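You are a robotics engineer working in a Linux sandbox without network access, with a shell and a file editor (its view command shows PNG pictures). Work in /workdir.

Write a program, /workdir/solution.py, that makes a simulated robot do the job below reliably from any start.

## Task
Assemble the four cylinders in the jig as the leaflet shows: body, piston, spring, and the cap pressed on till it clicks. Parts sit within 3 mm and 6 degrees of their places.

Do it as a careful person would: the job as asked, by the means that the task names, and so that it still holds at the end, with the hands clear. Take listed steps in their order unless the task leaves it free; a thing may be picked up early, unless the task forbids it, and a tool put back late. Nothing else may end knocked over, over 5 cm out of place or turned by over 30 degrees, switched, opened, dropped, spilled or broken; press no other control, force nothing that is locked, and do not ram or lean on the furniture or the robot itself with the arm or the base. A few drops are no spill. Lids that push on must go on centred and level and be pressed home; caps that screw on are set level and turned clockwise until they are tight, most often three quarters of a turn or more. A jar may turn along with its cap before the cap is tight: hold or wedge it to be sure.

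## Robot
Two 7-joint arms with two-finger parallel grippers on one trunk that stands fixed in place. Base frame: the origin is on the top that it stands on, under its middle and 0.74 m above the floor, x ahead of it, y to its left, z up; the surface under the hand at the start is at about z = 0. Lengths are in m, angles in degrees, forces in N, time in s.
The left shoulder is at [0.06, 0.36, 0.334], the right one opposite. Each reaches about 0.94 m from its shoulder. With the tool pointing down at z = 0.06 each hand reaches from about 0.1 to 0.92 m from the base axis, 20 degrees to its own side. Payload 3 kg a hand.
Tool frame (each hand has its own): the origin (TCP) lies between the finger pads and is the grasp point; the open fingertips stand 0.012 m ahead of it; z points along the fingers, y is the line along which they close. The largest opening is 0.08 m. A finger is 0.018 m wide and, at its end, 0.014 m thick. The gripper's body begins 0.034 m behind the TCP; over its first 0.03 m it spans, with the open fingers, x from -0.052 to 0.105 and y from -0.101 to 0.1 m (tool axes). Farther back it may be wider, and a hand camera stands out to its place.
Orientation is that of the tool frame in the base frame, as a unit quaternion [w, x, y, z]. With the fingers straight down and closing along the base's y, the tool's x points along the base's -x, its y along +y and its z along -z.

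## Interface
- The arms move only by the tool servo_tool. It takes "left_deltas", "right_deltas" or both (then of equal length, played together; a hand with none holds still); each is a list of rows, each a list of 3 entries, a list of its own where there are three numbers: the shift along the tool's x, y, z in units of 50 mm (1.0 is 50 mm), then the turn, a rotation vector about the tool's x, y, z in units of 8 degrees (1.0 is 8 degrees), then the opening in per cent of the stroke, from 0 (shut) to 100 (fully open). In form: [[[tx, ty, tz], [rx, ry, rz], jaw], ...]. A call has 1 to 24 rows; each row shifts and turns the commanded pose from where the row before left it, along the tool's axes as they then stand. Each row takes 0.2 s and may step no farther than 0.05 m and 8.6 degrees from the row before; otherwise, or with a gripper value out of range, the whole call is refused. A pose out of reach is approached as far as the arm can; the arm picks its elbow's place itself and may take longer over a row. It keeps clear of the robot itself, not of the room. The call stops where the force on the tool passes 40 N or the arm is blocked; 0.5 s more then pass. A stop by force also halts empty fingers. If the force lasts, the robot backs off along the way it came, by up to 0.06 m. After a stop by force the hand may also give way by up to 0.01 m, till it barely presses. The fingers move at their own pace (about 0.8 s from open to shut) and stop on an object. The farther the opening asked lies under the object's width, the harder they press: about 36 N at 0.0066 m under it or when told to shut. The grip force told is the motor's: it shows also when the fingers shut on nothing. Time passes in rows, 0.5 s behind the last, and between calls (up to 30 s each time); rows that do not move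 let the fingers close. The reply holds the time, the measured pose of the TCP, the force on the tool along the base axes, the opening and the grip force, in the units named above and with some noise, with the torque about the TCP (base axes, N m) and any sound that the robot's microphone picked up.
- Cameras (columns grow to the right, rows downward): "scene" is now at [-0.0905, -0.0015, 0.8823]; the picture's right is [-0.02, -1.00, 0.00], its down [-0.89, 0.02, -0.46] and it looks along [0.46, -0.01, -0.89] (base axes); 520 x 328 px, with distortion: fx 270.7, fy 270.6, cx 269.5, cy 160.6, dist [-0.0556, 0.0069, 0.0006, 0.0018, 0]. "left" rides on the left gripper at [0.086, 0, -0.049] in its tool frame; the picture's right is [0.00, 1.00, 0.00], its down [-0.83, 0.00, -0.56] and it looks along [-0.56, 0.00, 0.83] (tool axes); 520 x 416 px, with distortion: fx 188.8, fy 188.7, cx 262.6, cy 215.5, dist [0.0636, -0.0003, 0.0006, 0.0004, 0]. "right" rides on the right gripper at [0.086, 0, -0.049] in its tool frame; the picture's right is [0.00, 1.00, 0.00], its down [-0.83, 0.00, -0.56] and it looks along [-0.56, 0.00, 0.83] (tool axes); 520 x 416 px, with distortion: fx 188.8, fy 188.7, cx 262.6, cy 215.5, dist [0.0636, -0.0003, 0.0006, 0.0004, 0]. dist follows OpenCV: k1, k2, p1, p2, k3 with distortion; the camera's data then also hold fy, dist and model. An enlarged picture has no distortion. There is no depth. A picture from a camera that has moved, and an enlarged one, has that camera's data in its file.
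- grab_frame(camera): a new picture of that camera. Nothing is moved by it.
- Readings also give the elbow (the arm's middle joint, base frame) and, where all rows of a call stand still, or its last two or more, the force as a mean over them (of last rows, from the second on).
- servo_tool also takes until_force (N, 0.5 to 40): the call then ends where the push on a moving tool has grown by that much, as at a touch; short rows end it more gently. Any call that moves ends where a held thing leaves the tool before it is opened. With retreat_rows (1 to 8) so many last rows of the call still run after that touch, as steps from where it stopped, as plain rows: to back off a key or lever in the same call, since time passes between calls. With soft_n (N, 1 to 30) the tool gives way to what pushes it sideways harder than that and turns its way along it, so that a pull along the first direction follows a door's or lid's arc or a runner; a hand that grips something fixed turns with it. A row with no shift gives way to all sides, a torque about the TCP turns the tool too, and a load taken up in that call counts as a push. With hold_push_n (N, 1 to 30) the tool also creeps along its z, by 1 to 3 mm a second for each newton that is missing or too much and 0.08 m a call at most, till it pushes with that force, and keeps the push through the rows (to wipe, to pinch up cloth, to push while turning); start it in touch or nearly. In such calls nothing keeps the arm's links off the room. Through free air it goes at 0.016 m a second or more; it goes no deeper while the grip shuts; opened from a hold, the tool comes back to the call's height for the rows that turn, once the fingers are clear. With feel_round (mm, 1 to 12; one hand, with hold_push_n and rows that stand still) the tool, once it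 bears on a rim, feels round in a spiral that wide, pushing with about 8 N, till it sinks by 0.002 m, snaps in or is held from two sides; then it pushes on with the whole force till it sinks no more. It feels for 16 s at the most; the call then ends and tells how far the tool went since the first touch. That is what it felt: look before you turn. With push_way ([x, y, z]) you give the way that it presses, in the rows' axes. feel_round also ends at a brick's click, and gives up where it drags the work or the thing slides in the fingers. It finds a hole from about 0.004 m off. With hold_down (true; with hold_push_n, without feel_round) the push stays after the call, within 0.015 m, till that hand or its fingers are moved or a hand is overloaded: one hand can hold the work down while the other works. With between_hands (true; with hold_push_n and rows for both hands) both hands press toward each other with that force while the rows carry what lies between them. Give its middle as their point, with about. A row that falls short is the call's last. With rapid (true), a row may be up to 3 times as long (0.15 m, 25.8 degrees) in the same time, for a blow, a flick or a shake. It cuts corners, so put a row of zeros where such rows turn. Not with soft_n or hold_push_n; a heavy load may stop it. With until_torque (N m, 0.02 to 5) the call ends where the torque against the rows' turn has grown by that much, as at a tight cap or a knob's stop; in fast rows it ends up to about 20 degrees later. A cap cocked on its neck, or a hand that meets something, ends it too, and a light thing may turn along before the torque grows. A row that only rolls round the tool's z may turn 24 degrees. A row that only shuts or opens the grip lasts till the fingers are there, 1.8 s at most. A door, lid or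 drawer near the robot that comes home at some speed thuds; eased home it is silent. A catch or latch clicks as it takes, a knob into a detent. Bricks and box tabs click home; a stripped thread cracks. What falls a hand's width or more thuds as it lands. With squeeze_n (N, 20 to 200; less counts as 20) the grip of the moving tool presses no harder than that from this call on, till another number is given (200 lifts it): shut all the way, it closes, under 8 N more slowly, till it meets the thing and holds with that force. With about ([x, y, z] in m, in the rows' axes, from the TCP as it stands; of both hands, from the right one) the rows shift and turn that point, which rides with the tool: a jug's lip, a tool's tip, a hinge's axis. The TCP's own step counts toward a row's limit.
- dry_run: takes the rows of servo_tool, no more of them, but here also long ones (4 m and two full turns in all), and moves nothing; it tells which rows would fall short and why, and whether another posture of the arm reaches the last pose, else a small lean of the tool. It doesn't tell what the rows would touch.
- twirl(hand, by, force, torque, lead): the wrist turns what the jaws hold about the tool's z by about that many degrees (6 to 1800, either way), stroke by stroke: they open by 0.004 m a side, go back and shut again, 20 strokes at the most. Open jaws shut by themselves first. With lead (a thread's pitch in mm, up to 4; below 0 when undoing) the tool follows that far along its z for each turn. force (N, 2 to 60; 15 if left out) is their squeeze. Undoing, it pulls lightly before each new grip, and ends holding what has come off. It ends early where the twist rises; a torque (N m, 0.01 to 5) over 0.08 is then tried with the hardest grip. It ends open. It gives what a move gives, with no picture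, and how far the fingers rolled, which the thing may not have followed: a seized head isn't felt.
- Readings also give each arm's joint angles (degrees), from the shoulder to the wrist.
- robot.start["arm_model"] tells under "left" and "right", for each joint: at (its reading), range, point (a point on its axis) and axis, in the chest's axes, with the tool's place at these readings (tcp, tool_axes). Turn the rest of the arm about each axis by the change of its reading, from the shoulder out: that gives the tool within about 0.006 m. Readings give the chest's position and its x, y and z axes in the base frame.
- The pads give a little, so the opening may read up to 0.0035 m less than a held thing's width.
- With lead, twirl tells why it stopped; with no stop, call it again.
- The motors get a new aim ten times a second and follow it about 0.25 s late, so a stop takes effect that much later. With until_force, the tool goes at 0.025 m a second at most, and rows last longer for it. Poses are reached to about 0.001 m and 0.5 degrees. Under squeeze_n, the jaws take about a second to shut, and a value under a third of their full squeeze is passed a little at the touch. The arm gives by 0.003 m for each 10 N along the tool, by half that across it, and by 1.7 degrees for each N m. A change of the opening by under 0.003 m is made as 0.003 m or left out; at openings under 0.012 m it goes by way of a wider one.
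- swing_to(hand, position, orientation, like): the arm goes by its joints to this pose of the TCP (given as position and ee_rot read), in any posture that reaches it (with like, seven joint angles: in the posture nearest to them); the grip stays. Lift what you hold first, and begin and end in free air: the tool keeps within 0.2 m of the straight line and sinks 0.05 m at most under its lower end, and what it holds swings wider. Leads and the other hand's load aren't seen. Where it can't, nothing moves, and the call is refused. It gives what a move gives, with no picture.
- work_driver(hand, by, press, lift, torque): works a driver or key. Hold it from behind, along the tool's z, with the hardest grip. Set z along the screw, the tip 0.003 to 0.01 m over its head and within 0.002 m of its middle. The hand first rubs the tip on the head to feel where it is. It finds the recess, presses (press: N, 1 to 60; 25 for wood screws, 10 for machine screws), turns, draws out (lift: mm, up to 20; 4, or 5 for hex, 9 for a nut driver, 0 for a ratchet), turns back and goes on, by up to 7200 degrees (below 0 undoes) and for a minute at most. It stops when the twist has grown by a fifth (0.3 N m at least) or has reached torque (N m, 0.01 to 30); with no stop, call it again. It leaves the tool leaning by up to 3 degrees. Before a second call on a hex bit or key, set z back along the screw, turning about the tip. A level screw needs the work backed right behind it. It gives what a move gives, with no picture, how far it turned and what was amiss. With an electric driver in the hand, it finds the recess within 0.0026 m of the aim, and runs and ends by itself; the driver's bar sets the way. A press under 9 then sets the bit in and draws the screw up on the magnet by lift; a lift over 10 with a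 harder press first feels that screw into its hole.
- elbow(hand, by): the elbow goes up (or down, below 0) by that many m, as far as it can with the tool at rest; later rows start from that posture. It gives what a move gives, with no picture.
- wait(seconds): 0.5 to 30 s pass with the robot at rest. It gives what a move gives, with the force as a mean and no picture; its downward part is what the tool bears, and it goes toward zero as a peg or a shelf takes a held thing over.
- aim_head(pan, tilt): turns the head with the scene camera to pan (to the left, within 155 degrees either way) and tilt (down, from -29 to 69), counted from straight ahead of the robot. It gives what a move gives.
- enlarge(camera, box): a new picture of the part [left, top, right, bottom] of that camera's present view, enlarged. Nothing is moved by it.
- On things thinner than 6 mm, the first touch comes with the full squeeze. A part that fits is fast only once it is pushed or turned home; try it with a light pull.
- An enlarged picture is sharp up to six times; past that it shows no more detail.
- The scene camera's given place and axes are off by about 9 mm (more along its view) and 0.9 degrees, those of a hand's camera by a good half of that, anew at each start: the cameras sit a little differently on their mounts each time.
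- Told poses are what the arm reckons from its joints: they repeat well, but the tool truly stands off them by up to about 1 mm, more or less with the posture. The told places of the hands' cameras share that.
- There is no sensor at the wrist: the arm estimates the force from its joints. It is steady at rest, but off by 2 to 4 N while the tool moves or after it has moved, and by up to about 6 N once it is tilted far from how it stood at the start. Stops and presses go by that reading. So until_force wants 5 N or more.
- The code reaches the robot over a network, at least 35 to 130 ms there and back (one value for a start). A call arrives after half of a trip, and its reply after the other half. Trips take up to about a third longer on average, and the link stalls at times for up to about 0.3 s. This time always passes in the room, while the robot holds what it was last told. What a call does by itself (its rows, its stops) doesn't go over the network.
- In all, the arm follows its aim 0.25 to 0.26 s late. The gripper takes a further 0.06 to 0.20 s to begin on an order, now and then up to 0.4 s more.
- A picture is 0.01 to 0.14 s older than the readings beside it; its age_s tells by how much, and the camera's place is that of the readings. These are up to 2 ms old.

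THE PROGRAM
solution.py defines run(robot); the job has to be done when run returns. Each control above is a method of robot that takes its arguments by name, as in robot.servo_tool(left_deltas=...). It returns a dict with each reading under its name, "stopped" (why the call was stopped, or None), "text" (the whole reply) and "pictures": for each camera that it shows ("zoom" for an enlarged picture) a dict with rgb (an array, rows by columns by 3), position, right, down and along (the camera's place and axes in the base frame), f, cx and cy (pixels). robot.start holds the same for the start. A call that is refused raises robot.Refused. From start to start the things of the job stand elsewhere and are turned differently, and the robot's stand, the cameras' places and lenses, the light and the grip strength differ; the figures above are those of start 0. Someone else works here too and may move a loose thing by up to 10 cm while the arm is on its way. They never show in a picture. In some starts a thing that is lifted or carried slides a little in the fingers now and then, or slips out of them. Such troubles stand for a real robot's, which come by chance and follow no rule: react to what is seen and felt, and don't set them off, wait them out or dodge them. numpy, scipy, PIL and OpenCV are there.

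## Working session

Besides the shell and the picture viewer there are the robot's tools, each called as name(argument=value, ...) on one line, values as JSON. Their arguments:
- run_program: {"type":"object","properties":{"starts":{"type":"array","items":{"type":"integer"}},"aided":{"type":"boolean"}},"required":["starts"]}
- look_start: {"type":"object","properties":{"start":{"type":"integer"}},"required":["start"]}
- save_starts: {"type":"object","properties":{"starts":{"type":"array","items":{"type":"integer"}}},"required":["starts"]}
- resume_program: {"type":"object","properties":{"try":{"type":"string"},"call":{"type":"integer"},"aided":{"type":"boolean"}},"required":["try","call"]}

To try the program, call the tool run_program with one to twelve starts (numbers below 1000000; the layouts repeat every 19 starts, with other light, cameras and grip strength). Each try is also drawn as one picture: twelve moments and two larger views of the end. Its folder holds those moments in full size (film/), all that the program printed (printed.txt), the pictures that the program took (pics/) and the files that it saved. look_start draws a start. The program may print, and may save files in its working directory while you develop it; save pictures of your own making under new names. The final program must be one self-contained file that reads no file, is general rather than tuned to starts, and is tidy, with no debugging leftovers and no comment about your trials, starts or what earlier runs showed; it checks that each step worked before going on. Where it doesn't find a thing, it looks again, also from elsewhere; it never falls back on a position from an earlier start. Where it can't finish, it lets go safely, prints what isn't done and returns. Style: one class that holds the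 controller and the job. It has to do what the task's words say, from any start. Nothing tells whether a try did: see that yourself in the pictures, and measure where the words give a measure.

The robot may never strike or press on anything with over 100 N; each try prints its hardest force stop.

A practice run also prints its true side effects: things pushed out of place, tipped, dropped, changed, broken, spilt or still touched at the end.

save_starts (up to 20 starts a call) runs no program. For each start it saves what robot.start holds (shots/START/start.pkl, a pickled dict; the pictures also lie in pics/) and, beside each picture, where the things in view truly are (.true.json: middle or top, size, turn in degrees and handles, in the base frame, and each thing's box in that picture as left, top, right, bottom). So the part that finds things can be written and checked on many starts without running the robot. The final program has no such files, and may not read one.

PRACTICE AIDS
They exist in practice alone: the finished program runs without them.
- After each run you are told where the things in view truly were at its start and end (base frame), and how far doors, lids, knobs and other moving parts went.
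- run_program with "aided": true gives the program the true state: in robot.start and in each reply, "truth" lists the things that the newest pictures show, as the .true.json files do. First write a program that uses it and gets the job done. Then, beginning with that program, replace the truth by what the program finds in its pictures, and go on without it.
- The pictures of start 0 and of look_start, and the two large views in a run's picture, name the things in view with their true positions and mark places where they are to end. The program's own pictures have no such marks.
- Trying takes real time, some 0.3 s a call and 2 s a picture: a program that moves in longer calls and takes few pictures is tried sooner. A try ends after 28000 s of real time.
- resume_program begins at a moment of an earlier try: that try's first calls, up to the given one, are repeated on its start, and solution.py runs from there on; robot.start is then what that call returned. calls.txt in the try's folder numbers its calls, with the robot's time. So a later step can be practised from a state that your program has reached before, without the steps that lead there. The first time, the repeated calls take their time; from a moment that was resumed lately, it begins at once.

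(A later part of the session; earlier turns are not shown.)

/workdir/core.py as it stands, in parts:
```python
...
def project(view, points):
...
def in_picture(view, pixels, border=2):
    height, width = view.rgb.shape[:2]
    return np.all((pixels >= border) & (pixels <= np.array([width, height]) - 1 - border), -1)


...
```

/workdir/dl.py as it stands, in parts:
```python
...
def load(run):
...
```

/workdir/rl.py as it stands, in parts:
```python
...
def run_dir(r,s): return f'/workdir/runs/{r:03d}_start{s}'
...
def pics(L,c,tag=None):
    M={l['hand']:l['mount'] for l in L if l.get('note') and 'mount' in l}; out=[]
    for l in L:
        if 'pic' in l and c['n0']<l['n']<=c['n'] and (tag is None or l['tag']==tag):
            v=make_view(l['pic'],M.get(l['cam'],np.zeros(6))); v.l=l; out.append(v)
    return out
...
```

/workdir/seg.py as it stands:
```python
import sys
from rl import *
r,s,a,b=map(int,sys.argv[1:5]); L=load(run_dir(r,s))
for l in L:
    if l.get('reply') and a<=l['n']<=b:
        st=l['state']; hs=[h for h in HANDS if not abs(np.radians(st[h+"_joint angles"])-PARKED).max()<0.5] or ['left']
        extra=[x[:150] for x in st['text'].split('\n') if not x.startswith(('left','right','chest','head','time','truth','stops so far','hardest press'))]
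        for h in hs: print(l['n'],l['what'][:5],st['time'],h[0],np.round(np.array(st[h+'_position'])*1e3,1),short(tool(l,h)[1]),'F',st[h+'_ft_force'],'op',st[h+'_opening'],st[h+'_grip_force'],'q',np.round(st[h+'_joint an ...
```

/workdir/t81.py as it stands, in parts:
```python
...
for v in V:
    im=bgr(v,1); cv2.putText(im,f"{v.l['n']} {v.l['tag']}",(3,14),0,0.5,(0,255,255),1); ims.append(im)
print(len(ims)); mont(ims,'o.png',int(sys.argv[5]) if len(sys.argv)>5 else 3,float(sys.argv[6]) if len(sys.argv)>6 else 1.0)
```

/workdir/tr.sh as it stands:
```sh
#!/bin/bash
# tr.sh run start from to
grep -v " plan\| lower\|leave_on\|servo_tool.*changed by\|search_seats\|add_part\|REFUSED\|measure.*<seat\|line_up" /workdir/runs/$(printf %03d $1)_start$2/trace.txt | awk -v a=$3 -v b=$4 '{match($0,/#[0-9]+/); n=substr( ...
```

run_program(starts=[144,145,146,147,148,149,150,151], aided=true)

```text
start 144: the program ran to its end; ended at 1541 s after 934 calls; force stops 0; side effects: none; picture: runs/036_start144/film.png
truly, at the start (base frame, m): black cylinder body middle [0.375, 0.276, 0.041], turned -89.0 degrees; small silver piston middle [0.335, -0.144, 0.024], turned -90.0 degrees; red cylinder body middle [0.499, 0.418, 0.017], turned -81.0 degrees; large black piston middle [0.215, -0.143, 0.024], turned -90.0 degrees; silver cylinder body middle [0.357, 0.396, 0.017], turned -81.0 degrees; large black piston middle [0.395, -0.144, 0.024], turned -90.0 degrees; black cylinder body middle [0.428, 0.407, 0.017], turned -81.0 degrees; small silver piston middle [0.275, -0.143, 0.024], turned -90.0 degrees; return spring middle [0.355, 0.077, 0.007], turned 41.0 degrees; blue end cap middle [0.202, -0.276, 0.01], turned -110.0 degrees; blue end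 cap middle [0.266, -0.3, 0.01], turned -110.0 degrees; blue end cap middle [0.33, -0.323, 0.01], turned -110.0 degrees; blue end cap middle [0.394, -0.346, 0.01], turned -110.0 degrees; leaflet middle [0.639, 0.032, 0.133], turned -89.0 degrees; pressure gauge middle [0.473, 0.537, 0.027], turned -90.0 degrees; green air coupling middle [0.473, 0.593, 0.027], turned -90.0 degrees
truly, at the end (base frame, m): black cylinder body middle [0.298, 0.182, 0.027], turned -89.0 degrees; small silver piston middle [0.298, -0.021, 0.037], turned 160.0 degrees; return spring middle [0.298, 0.116, 0.029], turned -154.0 degrees; red cylinder body middle [0.298, 0.115, 0.027], turned -113.0 degrees; silver cylinder body middle [0.298, 0.045, 0.027], turned -120.0 degrees; large black piston middle [0.298, 0.045, 0.037], turned -97.0 degrees; return spring middle [0.298, -0.021, 0.029], turned -71.0 degrees; black cylinder body middle [0.298, -0.021, 0.027], turned -111.0 degrees; return spring middle [0.299, 0.183, 0.029], turned 23.0 degrees; blue end cap middle [0.298, 0.183, 0.043], turned 29.0 degrees; blue end cap middle [0.298, 0.115, 0.043], turned -107.0 degrees; blue end cap middle [0.299, 0.045, 0.043], turned -51.0 degrees; blue end cap middle [0.298, -0.021, 0.043], turned -103.0 degrees
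  slip #159 red body travel [502, 422, 154] -> [504, 423, 17] tilt 0
  slip #208 silver body travel [383, 50, 112] -> [487, 126, 13] tilt 180
  slip #280 black body travel [449, 184, 306] -> [519, 21, 13] tilt 0
  slip #365 black piston insert [299, 46, 97] -> [298, 47, 37] tilt 0
  slip #381 silver piston travel [277, -97, 126] -> [358, -78, 8] tilt 103
  slip #465 spring travel [372, 203, 126] -> [366, 172, 7] tilt 0
  slip #532 spring travel [344, 69, 116] -> [331, 6, 21] tilt 0
  slip #623 spring travel [377, -20, 126] -> [406, -63, 7] tilt 0
  slip #696 cap travel [342, 182, 113] -> [406, 202, 9] tilt 14
  slip #769 cap travel [270, -106, 96] -> [277, -229, 6] tilt 0
  slip #879 cap travel [369, -289, 118] -> [384, -329, 10] tilt 0
stacks [4, 4, 4, 4] pressed [0, 1, 2, 3] calls 934 pics 240 time 1540.5 bumps 0 pass_ove@241 put_down@417 measure@546 examine@546 measure@548 examine@548 measure@550 examine@550 measure@555 examine@555 measure@560 examine@560 measure@568 examine@568 measure@636 examine@636 grip@642 measure@653 examine@653 measure@655 examine@655

start 145: the program ran to its end; ended at 1300 s after 805 calls; force stops 0; side effects: none; picture: runs/036_start145/film.png
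truly, at the start (base frame, m): black cylinder body middle [0.368, 0.08, 0.041], turned -90.0 degrees; small silver piston middle [0.396, -0.308, 0.024], turned -83.0 degrees; return spring middle [0.488, -0.178, 0.007], turned -169.0 degrees; red cylinder body middle [0.387, 0.221, 0.017], turned -73.0 degrees; large black piston middle [0.277, -0.322, 0.024], turned -83.0 degrees; silver cylinder body middle [0.249, 0.179, 0.017], turned -73.0 degrees; large black piston middle [0.456, -0.3, 0.024], turned -83.0 degrees; black cylinder body middle [0.318, 0.2, 0.017], turned -73.0 degrees; small silver piston middle [0.337, -0.315, 0.024], turned -83.0 degrees; return spring middle [0.479, -0.103, 0.007], turned -103.0 degrees; blue end cap middle [0.279, -0.528, 0.01], turned -68.0 degrees; blue end cap middle [0.342, -0.502, 0.01], turned -68.0 degrees; blue end cap middle [0.405, -0.476, 0.01], turned -68.0 degrees; leaflet middle [0.642, -0.18, 0.133], turned -90.0 degrees; long green tray middle [0.366, -0.311, 0.005], turned -83.0 degrees; long white tray middle [0.31, -0.515, 0.005], turned -68.0 degrees
truly, at the end (base frame, m): black cylinder body middle [0.298, -0.018, 0.027], turned -82.0 degrees; small silver piston middle [0.299, -0.222, 0.037], turned 44.0 degrees; return spring middle [0.297, -0.087, 0.029], turned -171.0 degrees; red cylinder body middle [0.299, -0.086, 0.027], turned -103.0 degrees; return spring middle [0.298, -0.018, 0.029], turned 156.0 degrees; silver cylinder body middle [0.298, -0.154, 0.027], turned 10.0 degrees; large black piston middle [0.297, -0.154, 0.037], turned -38.0 degrees; return spring middle [0.298, -0.154, 0.029], turned 103.0 degrees; black cylinder body middle [0.299, -0.222, 0.027], turned -87.0 degrees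; return spring middle [0.299, -0.223, 0.029], turned -174.0 degrees; blue end cap middle [0.299, -0.222, 0.043], turned 8.0 degrees; blue end cap middle [0.298, -0.154, 0.042], turned -2.0 degrees; blue end cap middle [0.298, -0.086, 0.043], turned 5.0 degrees; blue end cap middle [0.298, -0.018, 0.042], turned -8.0 degrees
  slip #127 black body travel [296, -18, 68] -> [287, 36, 26] tilt 1
  slip #200 silver body travel [299, -154, 70] -> [376, -184, 18] tilt 21
  slip #307 black piston grip [456, -300, 82] -> [447, -305, 24] tilt 0
  slip #353 silver piston travel [398, -306, 150] -> [431, -311, 12] tilt 103
  slip #452 spring travel [299, -86, 90] -> [361, -97, 7] tilt 90
  slip #525 spring travel [373, -104, 150] -> [369, -102, 7] tilt 90
  slip #637 cap grip [343, -502, 47] -> [342, -501, 10] tilt 0
  slip #702 cap travel [288, -533, 128] -> [292, -531, 10] tilt 0
stacks [4, 4, 4, 4] pressed [0, 1, 2, 3] calls 805 pics 199 time 1299.7 bumps 0 grip@300 put_down@380 put_down@523 grip@542 put_down@564 grip@630

start 146: the program ran to its end; ended at 3224 s after 2140 calls; force stops 0; side effects: none; picture: runs/036_start146/film.png
truly, at the start (base frame, m): black cylinder body middle [0.368, 0.28, 0.041], turned -90.0 degrees; small silver piston middle [0.406, -0.13, 0.024], turned -95.0 degrees; return spring middle [0.3, 0.254, 0.007], turned -166.0 degrees; red cylinder body middle [0.377, 0.43, 0.017], turned -93.0 degrees; large black piston middle [0.286, -0.12, 0.024], turned -95.0 degrees; large black piston middle [0.466, -0.134, 0.024], turned -95.0 degrees; return spring middle [0.49, 0.112, 0.007], turned 164.0 degrees; black cylinder body middle [0.305, 0.434, 0.017], turned -93.0 degrees; small silver piston middle [0.346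, -0.125, 0.024], turned -95.0 degrees; blue end cap middle [0.227, -0.285, 0.01], turned -84.0 degrees; blue end cap middle [0.295, -0.278, 0.01], turned -84.0 degrees; blue end cap middle [0.363, -0.271, 0.01], turned -84.0 degrees; blue end cap middle [0.43, -0.263, 0.01], turned -84.0 degrees; leaflet middle [0.64, 0.029, 0.133], turned -89.0 degrees; pressure gauge middle [0.473, 0.537, 0.027], turned -90.0 degrees; green air coupling middle [0.473, 0.593, 0.027], turned -90.0 degrees
truly, at the end (base frame, m): black cylinder body middle [0.297, 0.182, 0.027], turned -59.0 degrees; small silver piston middle [0.297, 0.182, 0.037], turned -97.0 degrees; return spring middle [0.391, 0.21, 0.007], turned 114.0 degrees; red cylinder body middle [0.298, 0.114, 0.027], turned -158.0 degrees; large black piston middle [0.298, 0.115, 0.037], turned -55.0 degrees; silver cylinder body middle [0.298, 0.046, 0.027], turned -165.0 degrees; large black piston middle [0.298, 0.046, 0.037], turned -124.0 degrees; black cylinder body middle [0.298, -0.022, 0.027], turned -173.0 degrees; small silver piston middle [0.508, 0.234, 0.01], turned -135.0 degrees; return spring middle [0.297, 0.116, 0.029], turned 114.0 degrees; blue end cap middle [0.298, 0.046, 0.042], turned -98.0 degrees; blue end cap middle [0.297, 0.182, 0.043], turned -55.0 degrees; blue end cap middle [0.09, -0.252, 0.019], turned -114.0 degrees; blue end cap middle [0.298, 0.115, 0.043], turned -74.0 degrees
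Not done: cylinder 4 from the left lacks silver piston, spring, cap.
  slip #151 red body travel [318, 189, 115] -> [368, 220, 15] tilt 174
  slip #266 black body travel [316, 312, 79] -> [333, 413, 17] tilt 0
  slip #310 silver piston travel [299, 181, 101] -> [508, 234, 10] tilt 110
  slip #366 black piston grip [290, -116, 82] -> [288, -118, 24] tilt 0
  slip #1739 spring travel [297, 182, 90] -> [391, 210, 7] tilt 90
  slip #1821 spring travel [335, -31, 83] -> [420, -24, 17] tilt 0
  slip #1874 cap travel [260, 166, 115] -> [316, 264, 115] tilt 34
  slip #2009 cap travel [392, -15, 108] -> [407, -106, 11] tilt 5
  slip #2071 cap travel [298, 44, 96] -> [357, -16, 6] tilt 180
stacks [4, 4, 4, 1] pressed [0, 1, 2] calls 2140 pics 796 time 3223.6 bumps 0 grip@177 pass_ove@211 grip@359 examine@422 examine@435 examine@463 examine@477 examine@485 examine@520 examine@531 examine@542 examine@574 examine@583 examine@591 examine@599 search_l@419 search_a@607 examine@693 examine@701 examine@713 examine@721 examine@732 examine@790 examine@803 examine@831 examine@844 examine@852 examine@888 examine@899 examine@932 examine@942 examine@950 examine@958 search_l@787 search_a@966 examine@1048 examine@1056 examine@1068 examine@1078 ease_off@1101 examine@1114 examine@1126 examine@1159 examine@1188 examine@1196 examine@1204 examine@1212 search_l@1043 search_a@1220 examine@1302 examine@1310 examine@1321 examine@1329 examine@1368 examine@1405 examine@1434 examine@1442 examine@1450 examine@1458 search_l@1299 search_a@1466 examine@1550 examine@1558 examine@1569 examine@1577 examine@1588 examine@1618 examine@1630 examine@1663 examine@1692 examine@1700 examine@1708 examine@1716 search_l@1547 put_down@1819 examine@1919 examine@1937 pass_ove@2099

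start 147: the program ran to its end; ended at 2495 s after 1806 calls; force stops 0; side effects: none; picture: runs/036_start147/film.png
truly, at the start (base frame, m): black cylinder body middle [0.368, 0.23, 0.041], turned -90.0 degrees; small silver piston middle [0.414, -0.187, 0.024], turned -87.0 degrees; red cylinder body middle [0.534, 0.353, 0.017], turned -100.0 degrees; large black piston middle [0.294, -0.192, 0.024], turned -87.0 degrees; return spring middle [0.376, 0.103, 0.007], turned 62.0 degrees; silver cylinder body middle [0.392, 0.379, 0.017], turned -100.0 degrees; large black piston middle [0.474, -0.184, 0.024], turned -87.0 degrees; black cylinder body middle [0.463, 0.366, 0.017], turned -100.0 degrees; small silver piston middle [0.354, -0.19, 0.024], turned -87.0 degrees; blue end cap middle [0.348, -0.313, 0.01], turned -90.0 degrees; blue end cap middle [0.416, -0.312, 0.01], turned -90.0 degrees; blue end cap middle [0.484, -0.312, 0.01], turned -90.0 degrees; blue end cap middle [0.552, -0.311, 0.01], turned -90.0 degrees; leaflet middle [0.642, -0.03, 0.133], turned -90.0 degrees; pressure gauge middle [0.473, 0.487, 0.027], turned -90.0 degrees; green air coupling middle [0.473, 0.543, 0.027], turned -90.0 degrees
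truly, at the end (base frame, m): black cylinder body middle [0.298, 0.133, 0.027], turned -75.0 degrees; small silver piston middle [0.298, 0.133, 0.037], turned -13.0 degrees; return spring middle [0.052, -0.1, 0.007], turned 101.0 degrees; red cylinder body middle [0.298, 0.065, 0.027], turned -176.0 degrees; large black piston middle [0.298, 0.064, 0.037], turned -57.0 degrees; return spring middle [0.298, 0.132, 0.029], turned -113.0 degrees; silver cylinder body middle [0.297, -0.004, 0.027], turned -166.0 degrees; large black piston middle [0.297, -0.004, 0.037], turned -42.0 degrees; return spring middle [0.298, -0.004, 0.029], turned 129.0 degrees; black cylinder body middle [0.298, -0.073, 0.027], turned -161.0 degrees; small silver piston middle [0.048, -0.179, 0.02], turned 52.0 degrees; return spring middle [0.296, 0.064, 0.029], turned 175.0 degrees; blue end cap middle [0.298, 0.133, 0.043], turned -29.0 degrees; blue end cap middle [0.298, 0.065, 0.043], turned -15.0 degrees; blue end cap middle [0.297, -0.004, 0.043], turned -30.0 degrees; blue end cap middle [0.552, -0.311, 0.01], turned -90.0 degrees
Not done: cylinder 4 from the left lacks silver piston, spring, cap.
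  slip #207 silver piston travel [354, 0, 114] -> [354, -81, 8] tilt 103
  slip #272 black piston insert [300, 64, 97] -> [298, 64, 37] tilt 0
  slip #310 silver piston travel [161, -60, 81] -> [48, -179, 20] tilt 0
  slip #1542 spring travel [260, -4, 126] -> [52, -100, 7] tilt 90
stacks [4, 4, 4, 1] pressed [0, 1, 2] calls 1806 pics 672 time 2494.9 bumps 0 put_down@306 examine@335 examine@348 examine@357 examine@388 examine@444 examine@452 examine@460 examine@468 search_l@316 search_a@476 examine@558 examine@571 examine@580 examine@602 examine@618 examine@641 examine@690 examine@698 examine@706 examine@714 search_l@553 search_a@722 examine@802 examine@815 examine@824 examine@852 examine@920 examine@928 examine@936 examine@946 search_l@797 search_a@954 examine@1038 examine@1051 examine@1060 examine@1083 examine@1133 examine@1165 examine@1174 examine@1182 examine@1190 search_l@1035 search_a@1198 examine@1279 examine@1292 examine@1301 examine@1323 examine@1339 examine@1364 examine@1397 examine@1429 examine@1437 examine@1445 examine@1453 search_l@1274 grip@1466 ease_off@1495 measure@1568 examine@1568 measure@1570 examine@1570 measure@1612 examine@1612 measure@1658 examine@1658 measure@1661 examine@1661 measure@1663 examine@1663 measure@1665 examine@1665 search_l@1560

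start 148: the program ran to its end; ended at 2400 s after 1713 calls; force stops 0; side effects: none; picture: runs/036_start148/film.png
truly, at the start (base frame, m): black cylinder body middle [0.368, 0.28, 0.041], turned -90.0 degrees; small silver piston middle [0.385, -0.151, 0.024], turned -90.0 degrees; red cylinder body middle [0.397, 0.395, 0.017], turned -105.0 degrees; large black piston middle [0.265, -0.151, 0.024], turned -90.0 degrees; silver cylinder body middle [0.258, 0.433, 0.017], turned -105.0 degrees; large black piston middle [0.445, -0.151, 0.024], turned -90.0 degrees; return spring middle [0.436, 0.209, 0.007], turned 90.0 degrees; black cylinder body middle [0.327, 0.414, 0.017], turned -105.0 degrees; small silver piston middle [0.325, -0.151, 0.024], turned -90.0 degrees; return spring middle [0.46, 0.048, 0.007], turned 86.0 degrees; blue end cap middle [0.253, -0.334, 0.01], turned -71.0 degrees; blue end cap middle [0.317, -0.312, 0.01], turned -71.0 degrees; blue end cap middle [0.382, -0.29, 0.01], turned -71.0 degrees; blue end cap middle [0.446, -0.269, 0.01], turned -71.0 degrees; leaflet middle [0.642, 0.02, 0.133], turned -90.0 degrees; pressure gauge middle [0.473, 0.537, 0.027], turned -90.0 degrees
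truly, at the end (base frame, m): black cylinder body middle [0.298, 0.182, 0.027], turned -89.0 degrees; small silver piston middle [0.299, 0.183, 0.037], turned -59.0 degrees; red cylinder body middle [0.298, 0.114, 0.027], turned -11.0 degrees; large black piston middle [0.298, 0.046, 0.037], turned 169.0 degrees; return spring middle [0.281, 0.08, 0.021], turned -134.0 degrees; silver cylinder body middle [0.298, 0.046, 0.027], turned -178.0 degrees; large black piston middle [0.298, 0.114, 0.037], turned -45.0 degrees; black cylinder body middle [0.298, -0.022, 0.027], turned -140.0 degrees; small silver piston middle [0.298, -0.022, 0.037], turned -20.0 degrees; return spring middle [0.299, 0.045, 0.029], turned -173.0 degrees; blue end cap middle [0.253, -0.334, 0.01], turned -71.0 degrees; blue end cap middle [0.298, 0.047, 0.043], turned -16.0 degrees; blue end cap middle [0.298, 0.114, 0.043], turned -44.0 degrees; blue end cap middle [0.298, 0.182, 0.042], turned -61.0 degrees
Not done: cylinder 4 from the left lacks spring, cap.
  slip #147 black body insert [298, 182, 68] -> [297, 182, 27] tilt 0
  slip #165 red body travel [354, 252, 101] -> [362, 329, 15] tilt 9
  slip #238 black body travel [371, -23, 115] -> [373, -28, 13] tilt 0
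  slip #293 silver piston travel [299, 260, 126] -> [295, 349, 8] tilt 103
  slip #349 black piston travel [300, 114, 100] -> [358, 123, 9] tilt 108
  slip #462 black piston grip [375, 142, 48] -> [374, 131, 9] tilt 108
  slip #582 silver piston travel [295, 341, 150] -> [297, 341, 8] tilt 103
  slip #702 spring travel [297, 50, 91] -> [281, 80, 21] tilt 0
  slip #1576 cap grip [450, -269, 53] -> [447, -268, 10] tilt 0
  slip #1666 cap grip [319, -312, 59] -> [318, -312, 10] tilt 0
stacks [4, 4, 4, 2] pressed [0, 1, 2] calls 1713 pics 581 time 2400.1 bumps 0 grip@401 grip@428 grip@455 grip@476 ease_off@498 put_down@509 grip@549 put_down@580 put_down@612 measure@722 examine@722 measure@727 examine@727 measure@732 examine@732 measure@804 examine@804 measure@806 examine@806 measure@808 examine@808 measure@810 examine@810 search_l@719 grip@814 put_down@843 search_a@874 measure@962 examine@962 measure@969 examine@969 measure@974 examine@974 ease_off@988 measure@1045 examine@1045 measure@1047 examine@1047 measure@1049 examine@1049 measure@1051 examine@1051 search_l@959 search_a@1053 measure@1133 examine@1133 measure@1138 examine@1138 measure@1143 examine@1143 measure@1154 examine@1154 measure@1217 examine@1217 measure@1219 examine@1219 measure@1221 examine@1221 measure@1223 examine@1223 search_l@1130 ease_off@1263 search_a@1225 measure@1308 examine@1308 measure@1313 examine@1313 measure@1318 examine@1318 measure@1386 examine@1386 measure@1388 examine@1388 measure@1390 examine@1390 measure@1392 examine@1392 search_l@1305 search_a@1394 measure@1476 examine@1476 measure@1481 examine@1481 measure@1486 examine@1486 measure@1556 examine@1556 measure@1558 examine@1558 measure@1560 examine@1560 measure@1562 examine@1562 search_l@1471 grip@1569 grip@1659

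start 149: the program ran to its end; ended at 3431 s after 2237 calls; force stops 1, the hardest at 40 N; side effects: none; picture: runs/036_start149/film.png
truly, at the start (base frame, m): black cylinder body middle [0.378, 0.233, 0.041], turned -92.0 degrees; small silver piston middle [0.39, -0.166, 0.024], turned -89.0 degrees; return spring middle [0.576, 0.326, 0.007], turned 121.0 degrees; red cylinder body middle [0.404, 0.365, 0.017], turned -92.0 degrees; large black piston middle [0.27, -0.168, 0.024], turned -89.0 degrees; return spring middle [0.486, 0.034, 0.007], turned -40.0 degrees; silver cylinder body middle [0.261, 0.37, 0.017], turned -92.0 degrees; large black piston middle [0.45, -0.165, 0.024], turned -89.0 degrees; return spring middle [0.377, 0.106, 0.007], turned 100.0 degrees; black cylinder body middle [0.333, 0.368, 0.017], turned -92.0 degrees; small silver piston middle [0.33, -0.167, 0.024], turned -89.0 degrees; blue end cap middle [0.284, -0.309, 0.01], turned -102.0 degrees; blue end cap middle [0.35, -0.323, 0.01], turned -102.0 degrees; blue end cap middle [0.417, -0.337, 0.01], turned -102.0 degrees; blue end cap middle [0.483, -0.352, 0.01], turned -102.0 degrees; leaflet middle [0.642, -0.03, 0.133], turned -90.0 degrees
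truly, at the end (base frame, m): black cylinder body middle [0.297, 0.132, 0.027], turned -122.0 degrees; small silver piston middle [0.297, 0.132, 0.037], turned -59.0 degrees; red cylinder body middle [0.298, 0.064, 0.027], turned -61.0 degrees; large black piston middle [0.297, 0.065, 0.037], turned -88.0 degrees; silver cylinder body middle [0.298, -0.004, 0.027], turned -32.0 degrees; large black piston middle [0.298, -0.005, 0.037], turned -91.0 degrees; black cylinder body middle [0.298, -0.073, 0.027], turned 46.0 degrees; small silver piston middle [0.299, -0.073, 0.037], turned 27.0 degrees; blue end cap middle [0.525, 0.163, 0.006], turned -115.0 degrees; blue end cap middle [0.297, 0.132, 0.043], turned -43.0 degrees; blue end cap middle [0.298, 0.064, 0.043], turned -87.0 degrees; blue end cap middle [0.298, -0.004, 0.043], turned -57.0 degrees
Not done: cylinder 4 from the left lacks cap.
  slip #208 silver piston travel [368, 171, 126] -> [362, 72, 8] tilt 103
  slip #284 black piston insert [299, -3, 97] -> [297, -4, 37] tilt 0
  slip #378 spring travel [374, 153, 126] -> [233, 295, 7] tilt 90
  slip #430 spring travel [366, 104, 125] -> [423, 55, 16] tilt 90
  slip #573 cap travel [337, 63, 126] -> [525, 163, 6] tilt 0
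  slip #985 cap travel [423, -144, 153] -> [432, -183, 10] tilt 0
stacks [4, 4, 4, 3] pressed [0, 1, 2] calls 2237 pics 856 time 3431.1 bumps 0 grip@294 put_down@324 put_down@483 put_down@524 examine@604 examine@612 examine@626 grip@648 examine@658 examine@681 examine@704 examine@727 examine@736 examine@749 examine@760 examine@770 examine@787 examine@802 examine@810 examine@820 examine@831 examine@839 examine@850 examine@911 examine@920 examine@928 examine@936 search_l@724 examine@991 search_a@1071 examine@1155 examine@1163 examine@1175 examine@1192 examine@1200 examine@1220 examine@1228 examine@1244 examine@1253 examine@1263 examine@1299 examine@1326 examine@1334 examine@1342 examine@1352 search_l@1150 search_a@1360 examine@1444 examine@1452 examine@1465 examine@1484 examine@1504 examine@1512 examine@1528 examine@1537 examine@1548 examine@1581 examine@1590 examine@1623 examine@1631 examine@1639 examine@1647 search_l@1441 search_a@1655 examine@1737 examine@1745 examine@1758 examine@1777 examine@1785 examine@1806 examine@1814 examine@1830 examine@1839 examine@1848 examine@1884 examine@1911 examine@1919 examine@1927 examine@1935 search_l@1734 search_a@1943 examine@2025 examine@2033 examine@2045 examine@2062 examine@2070 examine@2091 examine@2099 examine@2115 examine@2124 examine@2134 examine@2145 examine@2176 examine@2203 examine@2211 examine@2219 examine@2227 search_l@2022

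start 150: the program ran to its end; ended at 1524 s after 946 calls; force stops 0; side effects: none; picture: runs/036_start150/film.png
truly, at the start (base frame, m): black cylinder body middle [0.377, 0.178, 0.041], turned -95.0 degrees; small silver piston middle [0.372, -0.211, 0.024], turned -76.0 degrees; red cylinder body middle [0.394, 0.329, 0.017], turned -84.0 degrees; large black piston middle [0.255, -0.239, 0.024], turned -76.0 degrees; return spring middle [0.343, 0.042, 0.007], turned 179.0 degrees; silver cylinder body middle [0.251, 0.315, 0.017], turned -84.0 degrees; large black piston middle [0.43, -0.197, 0.024], turned -76.0 degrees; return spring middle [0.484, 0.092, 0.007], turned 16.0 degrees; black cylinder body middle [0.323, 0.322, 0.017], turned -84.0 degrees; small silver piston middle [0.313, -0.225, 0.024], turned -76.0 degrees; blue end cap middle [0.349, -0.402, 0.01], turned -80.0 degrees; blue end cap middle [0.416, -0.391, 0.01], turned -80.0 degrees; blue end cap middle [0.483, -0.38, 0.01], turned -80.0 degrees; blue end cap middle [0.551, -0.368, 0.01], turned -80.0 degrees; pressure gauge middle [0.473, 0.437, 0.027], turned -90.0 degrees; leaflet middle [0.642, -0.078, 0.133], turned -91.0 degrees
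truly, at the end (base frame, m): black cylinder body middle [0.298, 0.082, 0.027], turned -119.0 degrees; small silver piston middle [0.298, 0.082, 0.037], turned -30.0 degrees; return spring middle [0.297, 0.014, 0.029], turned 109.0 degrees; red cylinder body middle [0.297, 0.014, 0.027], turned -132.0 degrees; return spring middle [0.297, 0.082, 0.029], turned -32.0 degrees; silver cylinder body middle [0.297, -0.054, 0.027], turned -54.0 degrees; large black piston middle [0.297, 0.015, 0.037], turned -75.0 degrees; return spring middle [0.296, -0.054, 0.029], turned -137.0 degrees; black cylinder body middle [0.298, -0.122, 0.027], turned -149.0 degrees; small silver piston middle [0.297, -0.122, 0.037], turned -89.0 degrees; return spring middle [0.297, -0.123, 0.029], turned 54.0 degrees; blue end cap middle [0.299, 0.082, 0.043], turned -37.0 degrees; blue end cap middle [0.297, 0.015, 0.043], turned -52.0 degrees; blue end cap middle [0.298, -0.123, 0.043], turned -174.0 degrees; blue end cap middle [0.297, -0.054, 0.043], turned -31.0 degrees
  slip #140 red body grip [393, 330, 71] -> [394, 330, 17] tilt 0
  slip #204 black body grip [323, 324, 56] -> [322, 322, 17] tilt 0
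  slip #255 silver piston travel [368, -207, 150] -> [370, -209, 24] tilt 0
  slip #314 black piston travel [298, 93, 126] -> [309, 177, 20] tilt 0
  slip #372 black piston grip [255, -238, 80] -> [254, -240, 24] tilt 0
  slip #467 spring travel [297, 14, 94] -> [313, 8, 46] tilt 0
  slip #634 spring travel [312, 35, 98] -> [310, 210, 7] tilt 90
  slip #716 cap travel [383, -350, 121] -> [368, -376, 11] tilt 5
  slip #776 cap travel [386, -122, 107] -> [390, -205, 10] tilt 0
  slip #842 cap travel [297, -54, 93] -> [369, -29, 6] tilt 180
stacks [4, 4, 4, 4] pressed [0, 1, 2, 3] calls 946 pics 248 time 1523.9 bumps 0 grip@133 grip@197 examine@211 ease_off@340 grip@365 measure@489 examine@489 measure@494 examine@494 measure@499 examine@499 measure@510 examine@510 ease_off@549 measure@640 examine@640 measure@650 examine@650 put_down@672 pass_ove@905

start 151: the program ran to its end; ended at 1412 s after 840 calls; force stops 0; side effects: none; picture: runs/036_start151/film.png
truly, at the start (base frame, m): black cylinder body middle [0.368, 0.18, 0.041], turned -90.0 degrees; small silver piston middle [0.352, -0.233, 0.024], turned -99.0 degrees; return spring middle [0.502, 0.07, 0.007], turned -101.0 degrees; red cylinder body middle [0.433, 0.293, 0.017], turned -85.0 degrees; large black piston middle [0.233, -0.215, 0.024], turned -99.0 degrees; silver cylinder body middle [0.29, 0.282, 0.017], turned -85.0 degrees; large black piston middle [0.411, -0.242, 0.024], turned -99.0 degrees; black cylinder body middle [0.362, 0.287, 0.017], turned -85.0 degrees; small silver piston middle [0.292, -0.224, 0.024], turned -99.0 degrees; blue end cap middle [0.334, -0.387, 0.01], turned -83.0 degrees; blue end cap middle [0.401, -0.379, 0.01], turned -83.0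 degrees; blue end cap middle [0.469, -0.371, 0.01], turned -83.0 degrees; blue end cap middle [0.537, -0.363, 0.01], turned -83.0 degrees; leaflet middle [0.642, -0.08, 0.133], turned -90.0 degrees; pressure gauge middle [0.473, 0.437, 0.027], turned -90.0 degrees; green air coupling middle [0.473, 0.493, 0.027], turned -90.0 degrees
truly, at the end (base frame, m): black cylinder body middle [0.298, 0.082, 0.027], turned -57.0 degrees; small silver piston middle [0.297, -0.122, 0.037], turned -101.0 degrees; return spring middle [0.297, 0.082, 0.029], turned -82.0 degrees; red cylinder body middle [0.298, 0.013, 0.027], turned -116.0 degrees; return spring middle [0.299, -0.122, 0.029], turned -113.0 degrees; silver cylinder body middle [0.298, -0.054, 0.027], turned 59.0 degrees; large black piston middle [0.298, -0.054, 0.037], turned -58.0 degrees; return spring middle [0.296, -0.054, 0.029], turned -37.0 degrees; black cylinder body middle [0.297, -0.122, 0.027], turned -85.0 degrees; return spring middle [0.298, 0.014, 0.029], turned -177.0 degrees; blue end cap middle [0.297, 0.082, 0.043], turned -158.0 degrees; blue end cap middle [0.298, 0.013, 0.042], turned -174.0 degrees; blue end cap middle [0.298, -0.054, 0.043], turned -17.0 degrees; blue end cap middle [0.297, -0.122, 0.043], turned -82.0 degrees
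  slip #125 black body travel [297, 160, 116] -> [298, 135, 20] tilt 28
  slip #206 silver body travel [299, -55, 68] -> [354, -89, 13] tilt 0
  slip #323 black piston travel [320, -168, 104] -> [412, -250, 24] tilt 0
  slip #399 spring travel [323, 12, 114] -> [222, -118, 7] tilt 90
  slip #657 cap travel [259, 14, 126] -> [117, 75, 6] tilt 0
  slip #730 cap travel [511, -286, 221]
stacks [4, 4, 4, 4] pressed [0, 1, 2, 3] calls 840 pics 215 time 1412.0 bumps 0 ease_off@450 put_down@502 put_down@541 examine@739 examine@751 examine@767 pass_ove@799
```

```bash
cd /workdir && cat > t100.py <<'E'
"pictures of a run that show a point: t100.py run start from to x y z [n]"
from rl import *
import sys
r,s,a,b=map(int,sys.argv[1:5]); p=np.array(sys.argv[5:8],float)/1000; N=int(sys.argv[8]) if len(sys.argv)>8 else 12
L=load(run_dir(r,s)); V=pics(L,dict(n0=a,n=b)); ims=[]
for v in V:
    u=project(v,p)
    if in_picture(v,u,0) and (p-v.place)@v.axes[:,2]>0 and v.l['cam']!='scene':
        sc=v.focal[0]/((p-v.place)@v.axes[:,2]); h=int(0.06*sc); u=np.int32(u)
        im=cv2.resize(cv2.copyMakeBorder(bgr(v,1),h,h,h,h,0)[u[1]:u[1]+2*h,u[0]:u[0]+2*h],(300,300),interpolation=cv2.INTER_CUBIC)
        cv2.putText(im,f"{v.l['n']} {v.l['tag']}",(2,12),0,0.45,(0,255,255)); cv2.circle(im,(150,150),2,(0,0,255),-1); ims.append(im)
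print(len(ims)); ims=ims[:N]; ims+=[ims[0]*0]*(-len(ims)%4)
cv2.imwrite('o.png',np.vstack([np.hstack(ims[k:k+4]) for k in range(0,len(ims),4)]))
E
python3 t100.py 36 146 310 800 508 234 10 8; cp o.png o1.png; python3 t100.py 36 149 573 1000 525 163 6 12; cp o.png o2.png; ./tr.sh 36 146 300 470 190 | head -24; ./tr.sh 36 149 565 780 190 | head -30
```

```text
49
45
#300-306 grip[ left, [346, -125, 45], R(yaw -90 tilt 30)] held <silver piston [-20, 0.1, 35] ax[0.5, -0.0, -0.87]> holds True
#306-308 measure left -> [<black body [298, 181, 14] UP>] | off truth [1.1, -0.3, -0.5] tilt 0
SLIP #310 silver piston travel [299, 181, 101]
#306-310 insert[left, 0] -> False
#311-311 travel[left, [298, 181, 100], R(yaw 60 tilt 0)] -> False
#311-311 travel[left, [298, 181, 100], R(yaw 120 tilt 0)] -> False
#311-311 travel[left, [298, 181, 100], R(yaw -90 tilt 0)] -> False
#311-311 travel[left, [298, 181, 100], R(yaw 180 tilt 0)] -> False
#311-311 travel[left, [298, 181, 100], R(yaw -150 tilt 0)] -> False
#326-335 examine[left, silver piston, [506, 232, 15]] <silver piston [492, 242, 17] ax[0.82, -0.45, -0.36]> | off truth [0.4, -0.2, 0.1] tilt 110
#311-335 search_lost[silver piston, [298, 181, 100]] found
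#338-341 measure right -> [<silver piston [404, -130, 5.0] UP>] | off truth [-1.1, -0.5, 0.5] tilt 0
#341-347 grip[ right, [404, -130, 43], R(yaw 75 tilt 0)] held <silver piston [0.3, 0.0, 39] ax[-0.0, -0.0, -1.0]> holds True
#347-349 measure right -> [<black body [296, 181, 14] UP>] | off truth [-0.7, -1.0, -0.5] tilt 0
#347-354 insert[right, 0] -> True
#357-359 measure right -> [<black piston [285, -120, 3.7] UP>] | off truth [-0.9, -0.8, -0.8] tilt 0
SLIP #366 black piston grip [290, -116, 82]
#359-366 grip[ right, [285, -120, 43], R(yaw 45 tilt 15)] held <black piston [-10, 0.2, 39] ax[0.26, -0.01, -0.97]> holds False
#370-378 examine[right, black piston, [287, -120, 15]] <black piston [286, -118, 3.7] UP> | off truth [-1.2, -0.6, -0.8] tilt 0
#367-378 search_lost[black piston, [289, -116, 82]] found
#381-384 measure left -> [<black piston [288, -118, 3.7] UP>] | off truth [0.9, -0.2, -0.8] tilt 0
#384-390 grip[ left, [288, -118, 43], R(yaw -114 tilt 15)] held <black piston [-10, -0.1, 39] ax[0.26, 0.0, -0.97]> holds True
#390-392 measure left -> [<red body [298, 114, 14] UP>] | off truth [1.1, -0.0, -0.5] tilt 0
#390-397 insert[left, 1] -> True
#572 servo_tool.9 left p=[0.3374, 0.0628, 0.1261] F=[-0.2, 1.0, -1.0] op=0.0462/0.0 q=[ 42.   3.   5. 150.  -3.  35. -10.] stop=None ['heard: thud']
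SLIP #573 cap travel [337, 63, 126]
#569-574 measure[left, [<black body [298, 131, 14] UP>, <silver piston [298, 131, 17] UP>], 0.0060, -60065] -> [<black body [297, 133, 14] UP>, <silver piston [297, 133, 17] UP>] | off truth
#569-574 insert[left, 0] -> False
#604-612 examine[left, cap, [382, -27, 15]] nothing
#612-620 examine[left, cap, [424, 118, 15]] nothing
#626-635 examine[left, cap, [430, 117, 15]] nothing
#635-645 examine[left, cap, [524, 159, 15]] <cap [525, 164, -0.1] ax[-0.02, -0.01, 1.0]> | off truth [0.6, 1.7, -0.1] tilt 0
#599-645 search_lost[cap, [337, 62, 126]] found
#645-648 measure left -> [<cap [526, 164, -0.1] ax[-0.02, -0.01, 1.0]>] | off truth [0.9, 1.7, -0.1] tilt 0
#651 servo_tool.6 left p=[0.5128, 0.1552, 0.0427] F=[1.5, 0.1, 1.8] op=0.0531/0.0 q=[ 35.  26.  -4. 134. -90.  36. -31.] stop=stopped in row 20 (left hand): the force on the tool passed its 
#648-653 grip[ left, [523, 162, 19], R(yaw -145 tilt 42)] held None holds False
#658-667 examine[left, cap, [442, 113, 15]] nothing
#667-677 examine[left, cap, [524, 167, 15]] <cap [525, 164, -0.4] ax[-0.01, -0.02, 1.0]> | off truth [0.4, 1.7, -0.4] tilt 0
#654-677 search_lost[cap, [525, 164, -0.1]] found
#681-690 examine[left, cap, [442, 113, 15]] nothing
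#690-700 examine[left, cap, [524, 167, 15]] <cap [525, 164, 0.7] ax[-0.02, -0.01, 1.0]> | off truth [0.3, 1.4, 0.7] tilt 0
#678-700 search_lost[cap, [525, 164, -0.4]] found
#704-713 examine[left, cap, [440, 115, 15]] nothing
#713-723 examine[left, cap, [524, 167, 15]] <cap [525, 164, -0.4] ax[-0.01, -0.02, 1.0]> | off truth [0.6, 1.8, -0.4] tilt 0
#701-723 search_lost[cap, [525, 164, 0.7]] found
#727-736 examine[left, cap, [440, 115, 15]] nothing
#736-746 examine[left, cap, [524, 167, 15]] nothing
#749-760 examine[left, cap, [430, 117, 15]] nothing
#760-770 examine[left, cap, [524, 159, 15]] nothing
#770-778 examine[left, cap, [406, -15, 15]] nothing
#724-944 search_lost[cap, [525, 164, -0.4]] NOT FOUND
```

View /workdir/o1.png

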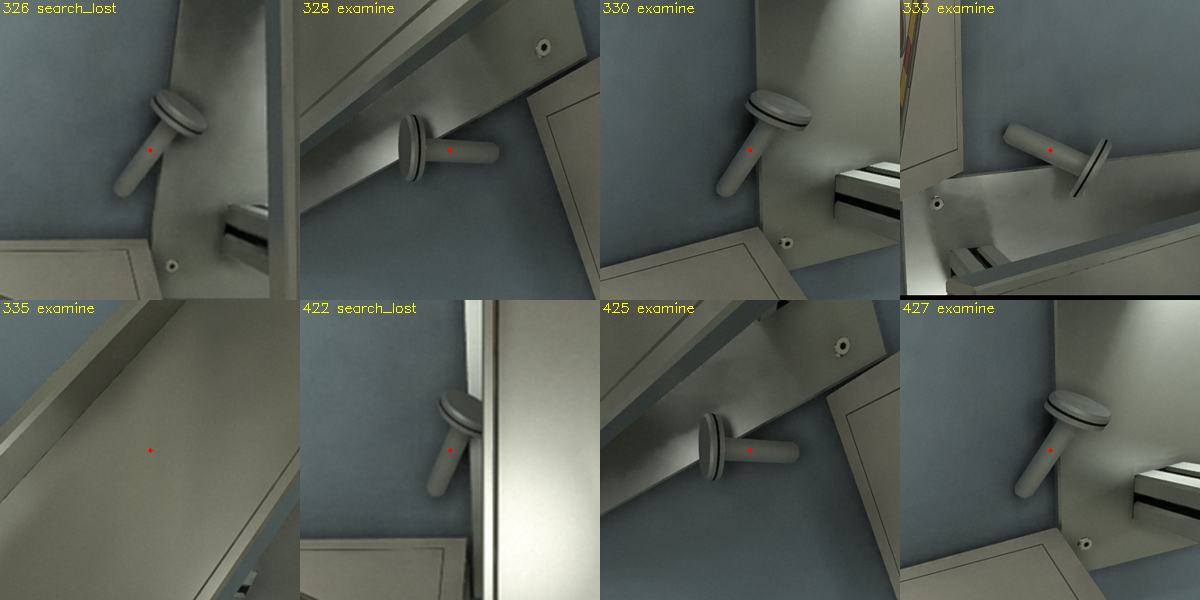

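View /workdir/o2.png

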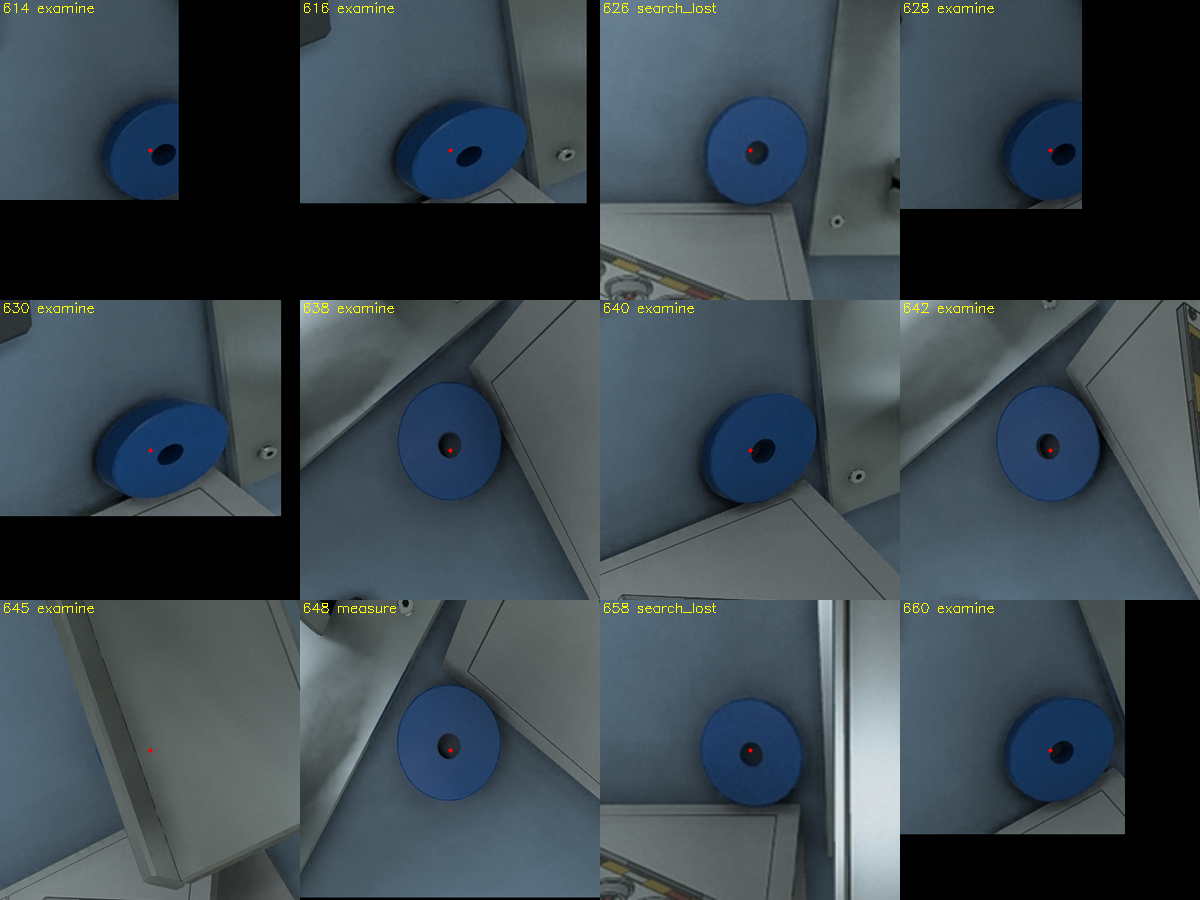

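```bash
cd /workdir && python3 t100.py 36 148 702 860 281 80 21 12; cp o.png o1.png; ./tr.sh 36 148 695 870 190 | head -34; ./tr.sh 36 147 280 335 190 | head -20;  python3 seg.py 36 147 304 311 | cut -c1-170; python3 seg.py 36 149 648 654 | cut -c1-200
```

```text
14
#698-700 measure[right, [<silver body [298, 47, 14] UP>, <black piston [298, 47, 17] UP>], 0.0060, 120005] -> [<silver body [297, 47, 14] UP>, <black piston [297, 47, 17] UP>] | off truth [-
SLIP #702 spring travel [297, 50, 91]
#698-702 insert[right, 2] -> False
#722-724 measure right -> None
#722-724 examine[right, spring, [279, 81, 15]] nothing
#727-729 measure right -> None
#727-729 examine[right, spring, [281, 79, 15]] nothing
#732-734 measure right -> None
#732-734 examine[right, spring, [389, -190, 15]] nothing
#754-754 travel[right, [253, -110, 273], R(yaw -0 tilt 22)] -> False
#804-806 measure left -> None
#804-806 examine[left, spring, [297, 47, 34]] nothing
#806-808 measure left -> None
#806-808 examine[left, spring, [298, 114, 34]] nothing
#808-810 measure left -> None
#808-810 examine[left, spring, [298, -21, 34]] nothing
#810-812 measure left -> None
#810-812 examine[left, spring, [298, 183, 34]] nothing
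#719-812 search_lost[spring, [296, 50, 90]] NOT FOUND
#812-814 measure left -> [<spring [455, 46, 7.0] ax[1.0, -0.07, 0.0]>] | off truth [2.4, -1.6, 0.0] tilt 90
#814-822 grip[ left, [455, 46, 16], R(yaw -4 tilt -20)] held None holds False
#828-830 measure left -> [<spring [454, 47, 7.0] ax[1.0, -0.07, 0.0]>] | off truth [1.9, -1.3, 0.0] tilt 90
#828-830 examine[left, spring, [463, 51, 15]] <spring [454, 47, 7.0] ax[1.0, -0.07, 0.0]> | off truth [1.9, -1.3, 0.0] tilt 90
#823-830 search_lost[spring, [468, 49, 7.0]] found
#833-837 measure right -> [<spring [452, 51, 7.0] ax[1.0, -0.07, 0.0]>] | off truth [-0.3, 2.5, 0.0] tilt 90
#837-843 grip[ right, [459, 50, 17], R(yaw 176 tilt 30)] held <spring [0.5, -0.0, 13] ax[-0.86, 0.01, -0.5]> holds True
#843-850 put_down[right] held <spring [0.5, -0.0, 13] ax[-0.86, 0.01, -0.5]> tilt -22 lean 38 at [499, 60, 17]
#854-856 measure right -> [<spring [500, 61, 0.0] UP>] | off truth [0.1, 1.6, 0.0] tilt 180
#854-856 examine[right, spring, [499, 58, 15]] <spring [500, 61, 0.0] UP> | off truth [0.1, 1.6, 0.0] tilt 180
#851-856 search_lost[spring, [499, 60, 17]] found
#856-858 measure right -> [<spring [500, 61, 0.0] UP>] | off truth [0.5, 1.7, 0.0] tilt 180
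#858-864 grip[ right, [500, 61, 14], R(yaw -15 tilt 0)] held <spring [-0.6, 0.0, 13] ax[-0.0, -0.0, -1.0]> holds True
#864-866 measure[right, [<silver body [297, 47, 14] UP>, <black piston [297, 47, 17] UP>], 0.0060, -14996] -> [<silver body [298, 47, 14] UP>, <black piston [298, 47, 17] UP>] | off truth [0
#864-871 insert[right, 2] -> True
#280-286 grip[ left, [474, -183, 42], R(yaw -15 tilt 0)] held <black piston [-0.2, -0.0, 38] ax[-0.0, 0.0, -1.0]> holds True
#286-288 measure left -> [<silver body [297, -4.0, 14] UP>] | off truth [-0.1, 0.0, -0.5] tilt 0
#286-293 insert[left, 2] -> True
#296-300 measure left -> [<silver piston [362, -96, 12] ax[-0.47, 0.85, -0.24]>] | off truth [-0.4, 0.9, -0.3] tilt 103
#300-306 grip[ left, [366, -99, 19], R(yaw 134 tilt -10)] held <silver piston [-4.1, 0.6, 7.3] ax[-0.88, -0.25, 0.4]> holds True
#309 servo_tool.6 left p=[0.1608, -0.0604, 0.0822] F=[-1.1, 1.8, 0.2] op=0.0286/0.1 q=[ 11.  26.  46. 154. -51.  -2. -16.] stop=None ['heard: thud']
SLIP #310 silver piston travel [161, -60, 81]
#306-315 put_down[left] held <silver piston [-4.1, 0.6, 7.3] ax[-0.88, -0.25, 0.4]> tilt -22 lean 92 at [160, -60, 81]
#335-345 examine[right, silver piston, [420, -178, 15]] nothing
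#316-476 search_lost[silver piston, [160, -60, 81]] NOT FOUND
304 servo 461.0 l [ 367.  -100.    18.8] R(yaw 134 tilt -10) F [-0.1, 1.1, 0.9] op 0.0358 0.1 q [  37   38   18  116  -16   39 -160]
305 servo 462.4 l [ 367.  -100.    18.7] R(yaw 134 tilt -10) F [-0.1, 1.1, 1.0] op 0.0216 28.7 q [  37   38   18  116  -16   39 -160]
306 servo 464.0 l [ 370.2 -103.4   57.5] R(yaw 134 tilt -10) F [0.0, 1.0, -1.5] op 0.0216 29.1 q [  36   33   19  116  -13   43 -162]
307 servo 466.3 l [ 370.7 -103.2  150. ] R(yaw 134 tilt -10) F [0.0, 0.2, -0.8] op 0.0216 29.4 q [  33   22   24  117   -9   52 -164]
308 swing 470.4 l [159.7 -60.1 150.1] R(yaw -120 tilt -22) F [0.2, 0.9, -1.9] op 0.0216 29.0 q [-23  29  82 156 -45  13 -20]
309 servo 471.6 l [160.8 -60.4  82.2] R(yaw -120 tilt -22) F [-1.1, 1.8, 0.2] op 0.0286 0.1 q [ 11  26  46 154 -51  -2 -16] heard: thud
310 servo 473.0 l [160.6 -60.1  81.4] R(yaw -120 tilt -22) F [-1.6, 1.1, 0.9] op 0.0 22.5 q [ 12  26  46 154 -51  -3 -16]
311 servo 474.0 l [159.5 -59.8  37. ] R(yaw -120 tilt -22) F [0.4, 2.1, 0.8] op 0.0 22.3 q [ 35  30  23 151 -50 -12 -15]
649 servo 1090.6 l [461.3 119.1 105.3] R(yaw -145 tilt 8) F [0.3, 0.8, 0.3] op 0.0531 0.0 q [ 18  12  12 144 -26  23 -91]
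650 servo 1092.2 l [514.3 156.1 132.6] R(yaw -145 tilt 42) F [1.2, -1.1, -0.1] op 0.0531 0.0 q [ 31  12   0 140 -80  38 -44]
651 servo 1096.6 l [512.8 155.2  42.7] R(yaw -145 tilt 42) F [1.5, 0.1, 1.8] op 0.0531 0.0 q [ 35  26  -4 134 -90  36 -31] stopped in row 20 (left hand): the force on the tool passed its limit at 40 N
652 servo 1097.4 l [512.4 155.5  43.1] R(yaw -145 tilt 42) F [1.2, 0.5, 1.6] op 0.0531 0.0 q [ 35  26  -4 134 -90  36 -30]
653 servo 1099.0 l [499.4 146.   76. ] R(yaw -145 tilt 42) F [1.4, 0.1, 2.2] op 0.0531 0.1 q [ 36  20  -3 138 -85  38 -35]
654 servo 1100.5 l [499.4 146.   75.9] R(yaw -145 tilt 42) F [1.4, 0.3, 2.2] op 0.0801 0.1 q [ 36  20  -3 138 -85  38 -35]
```

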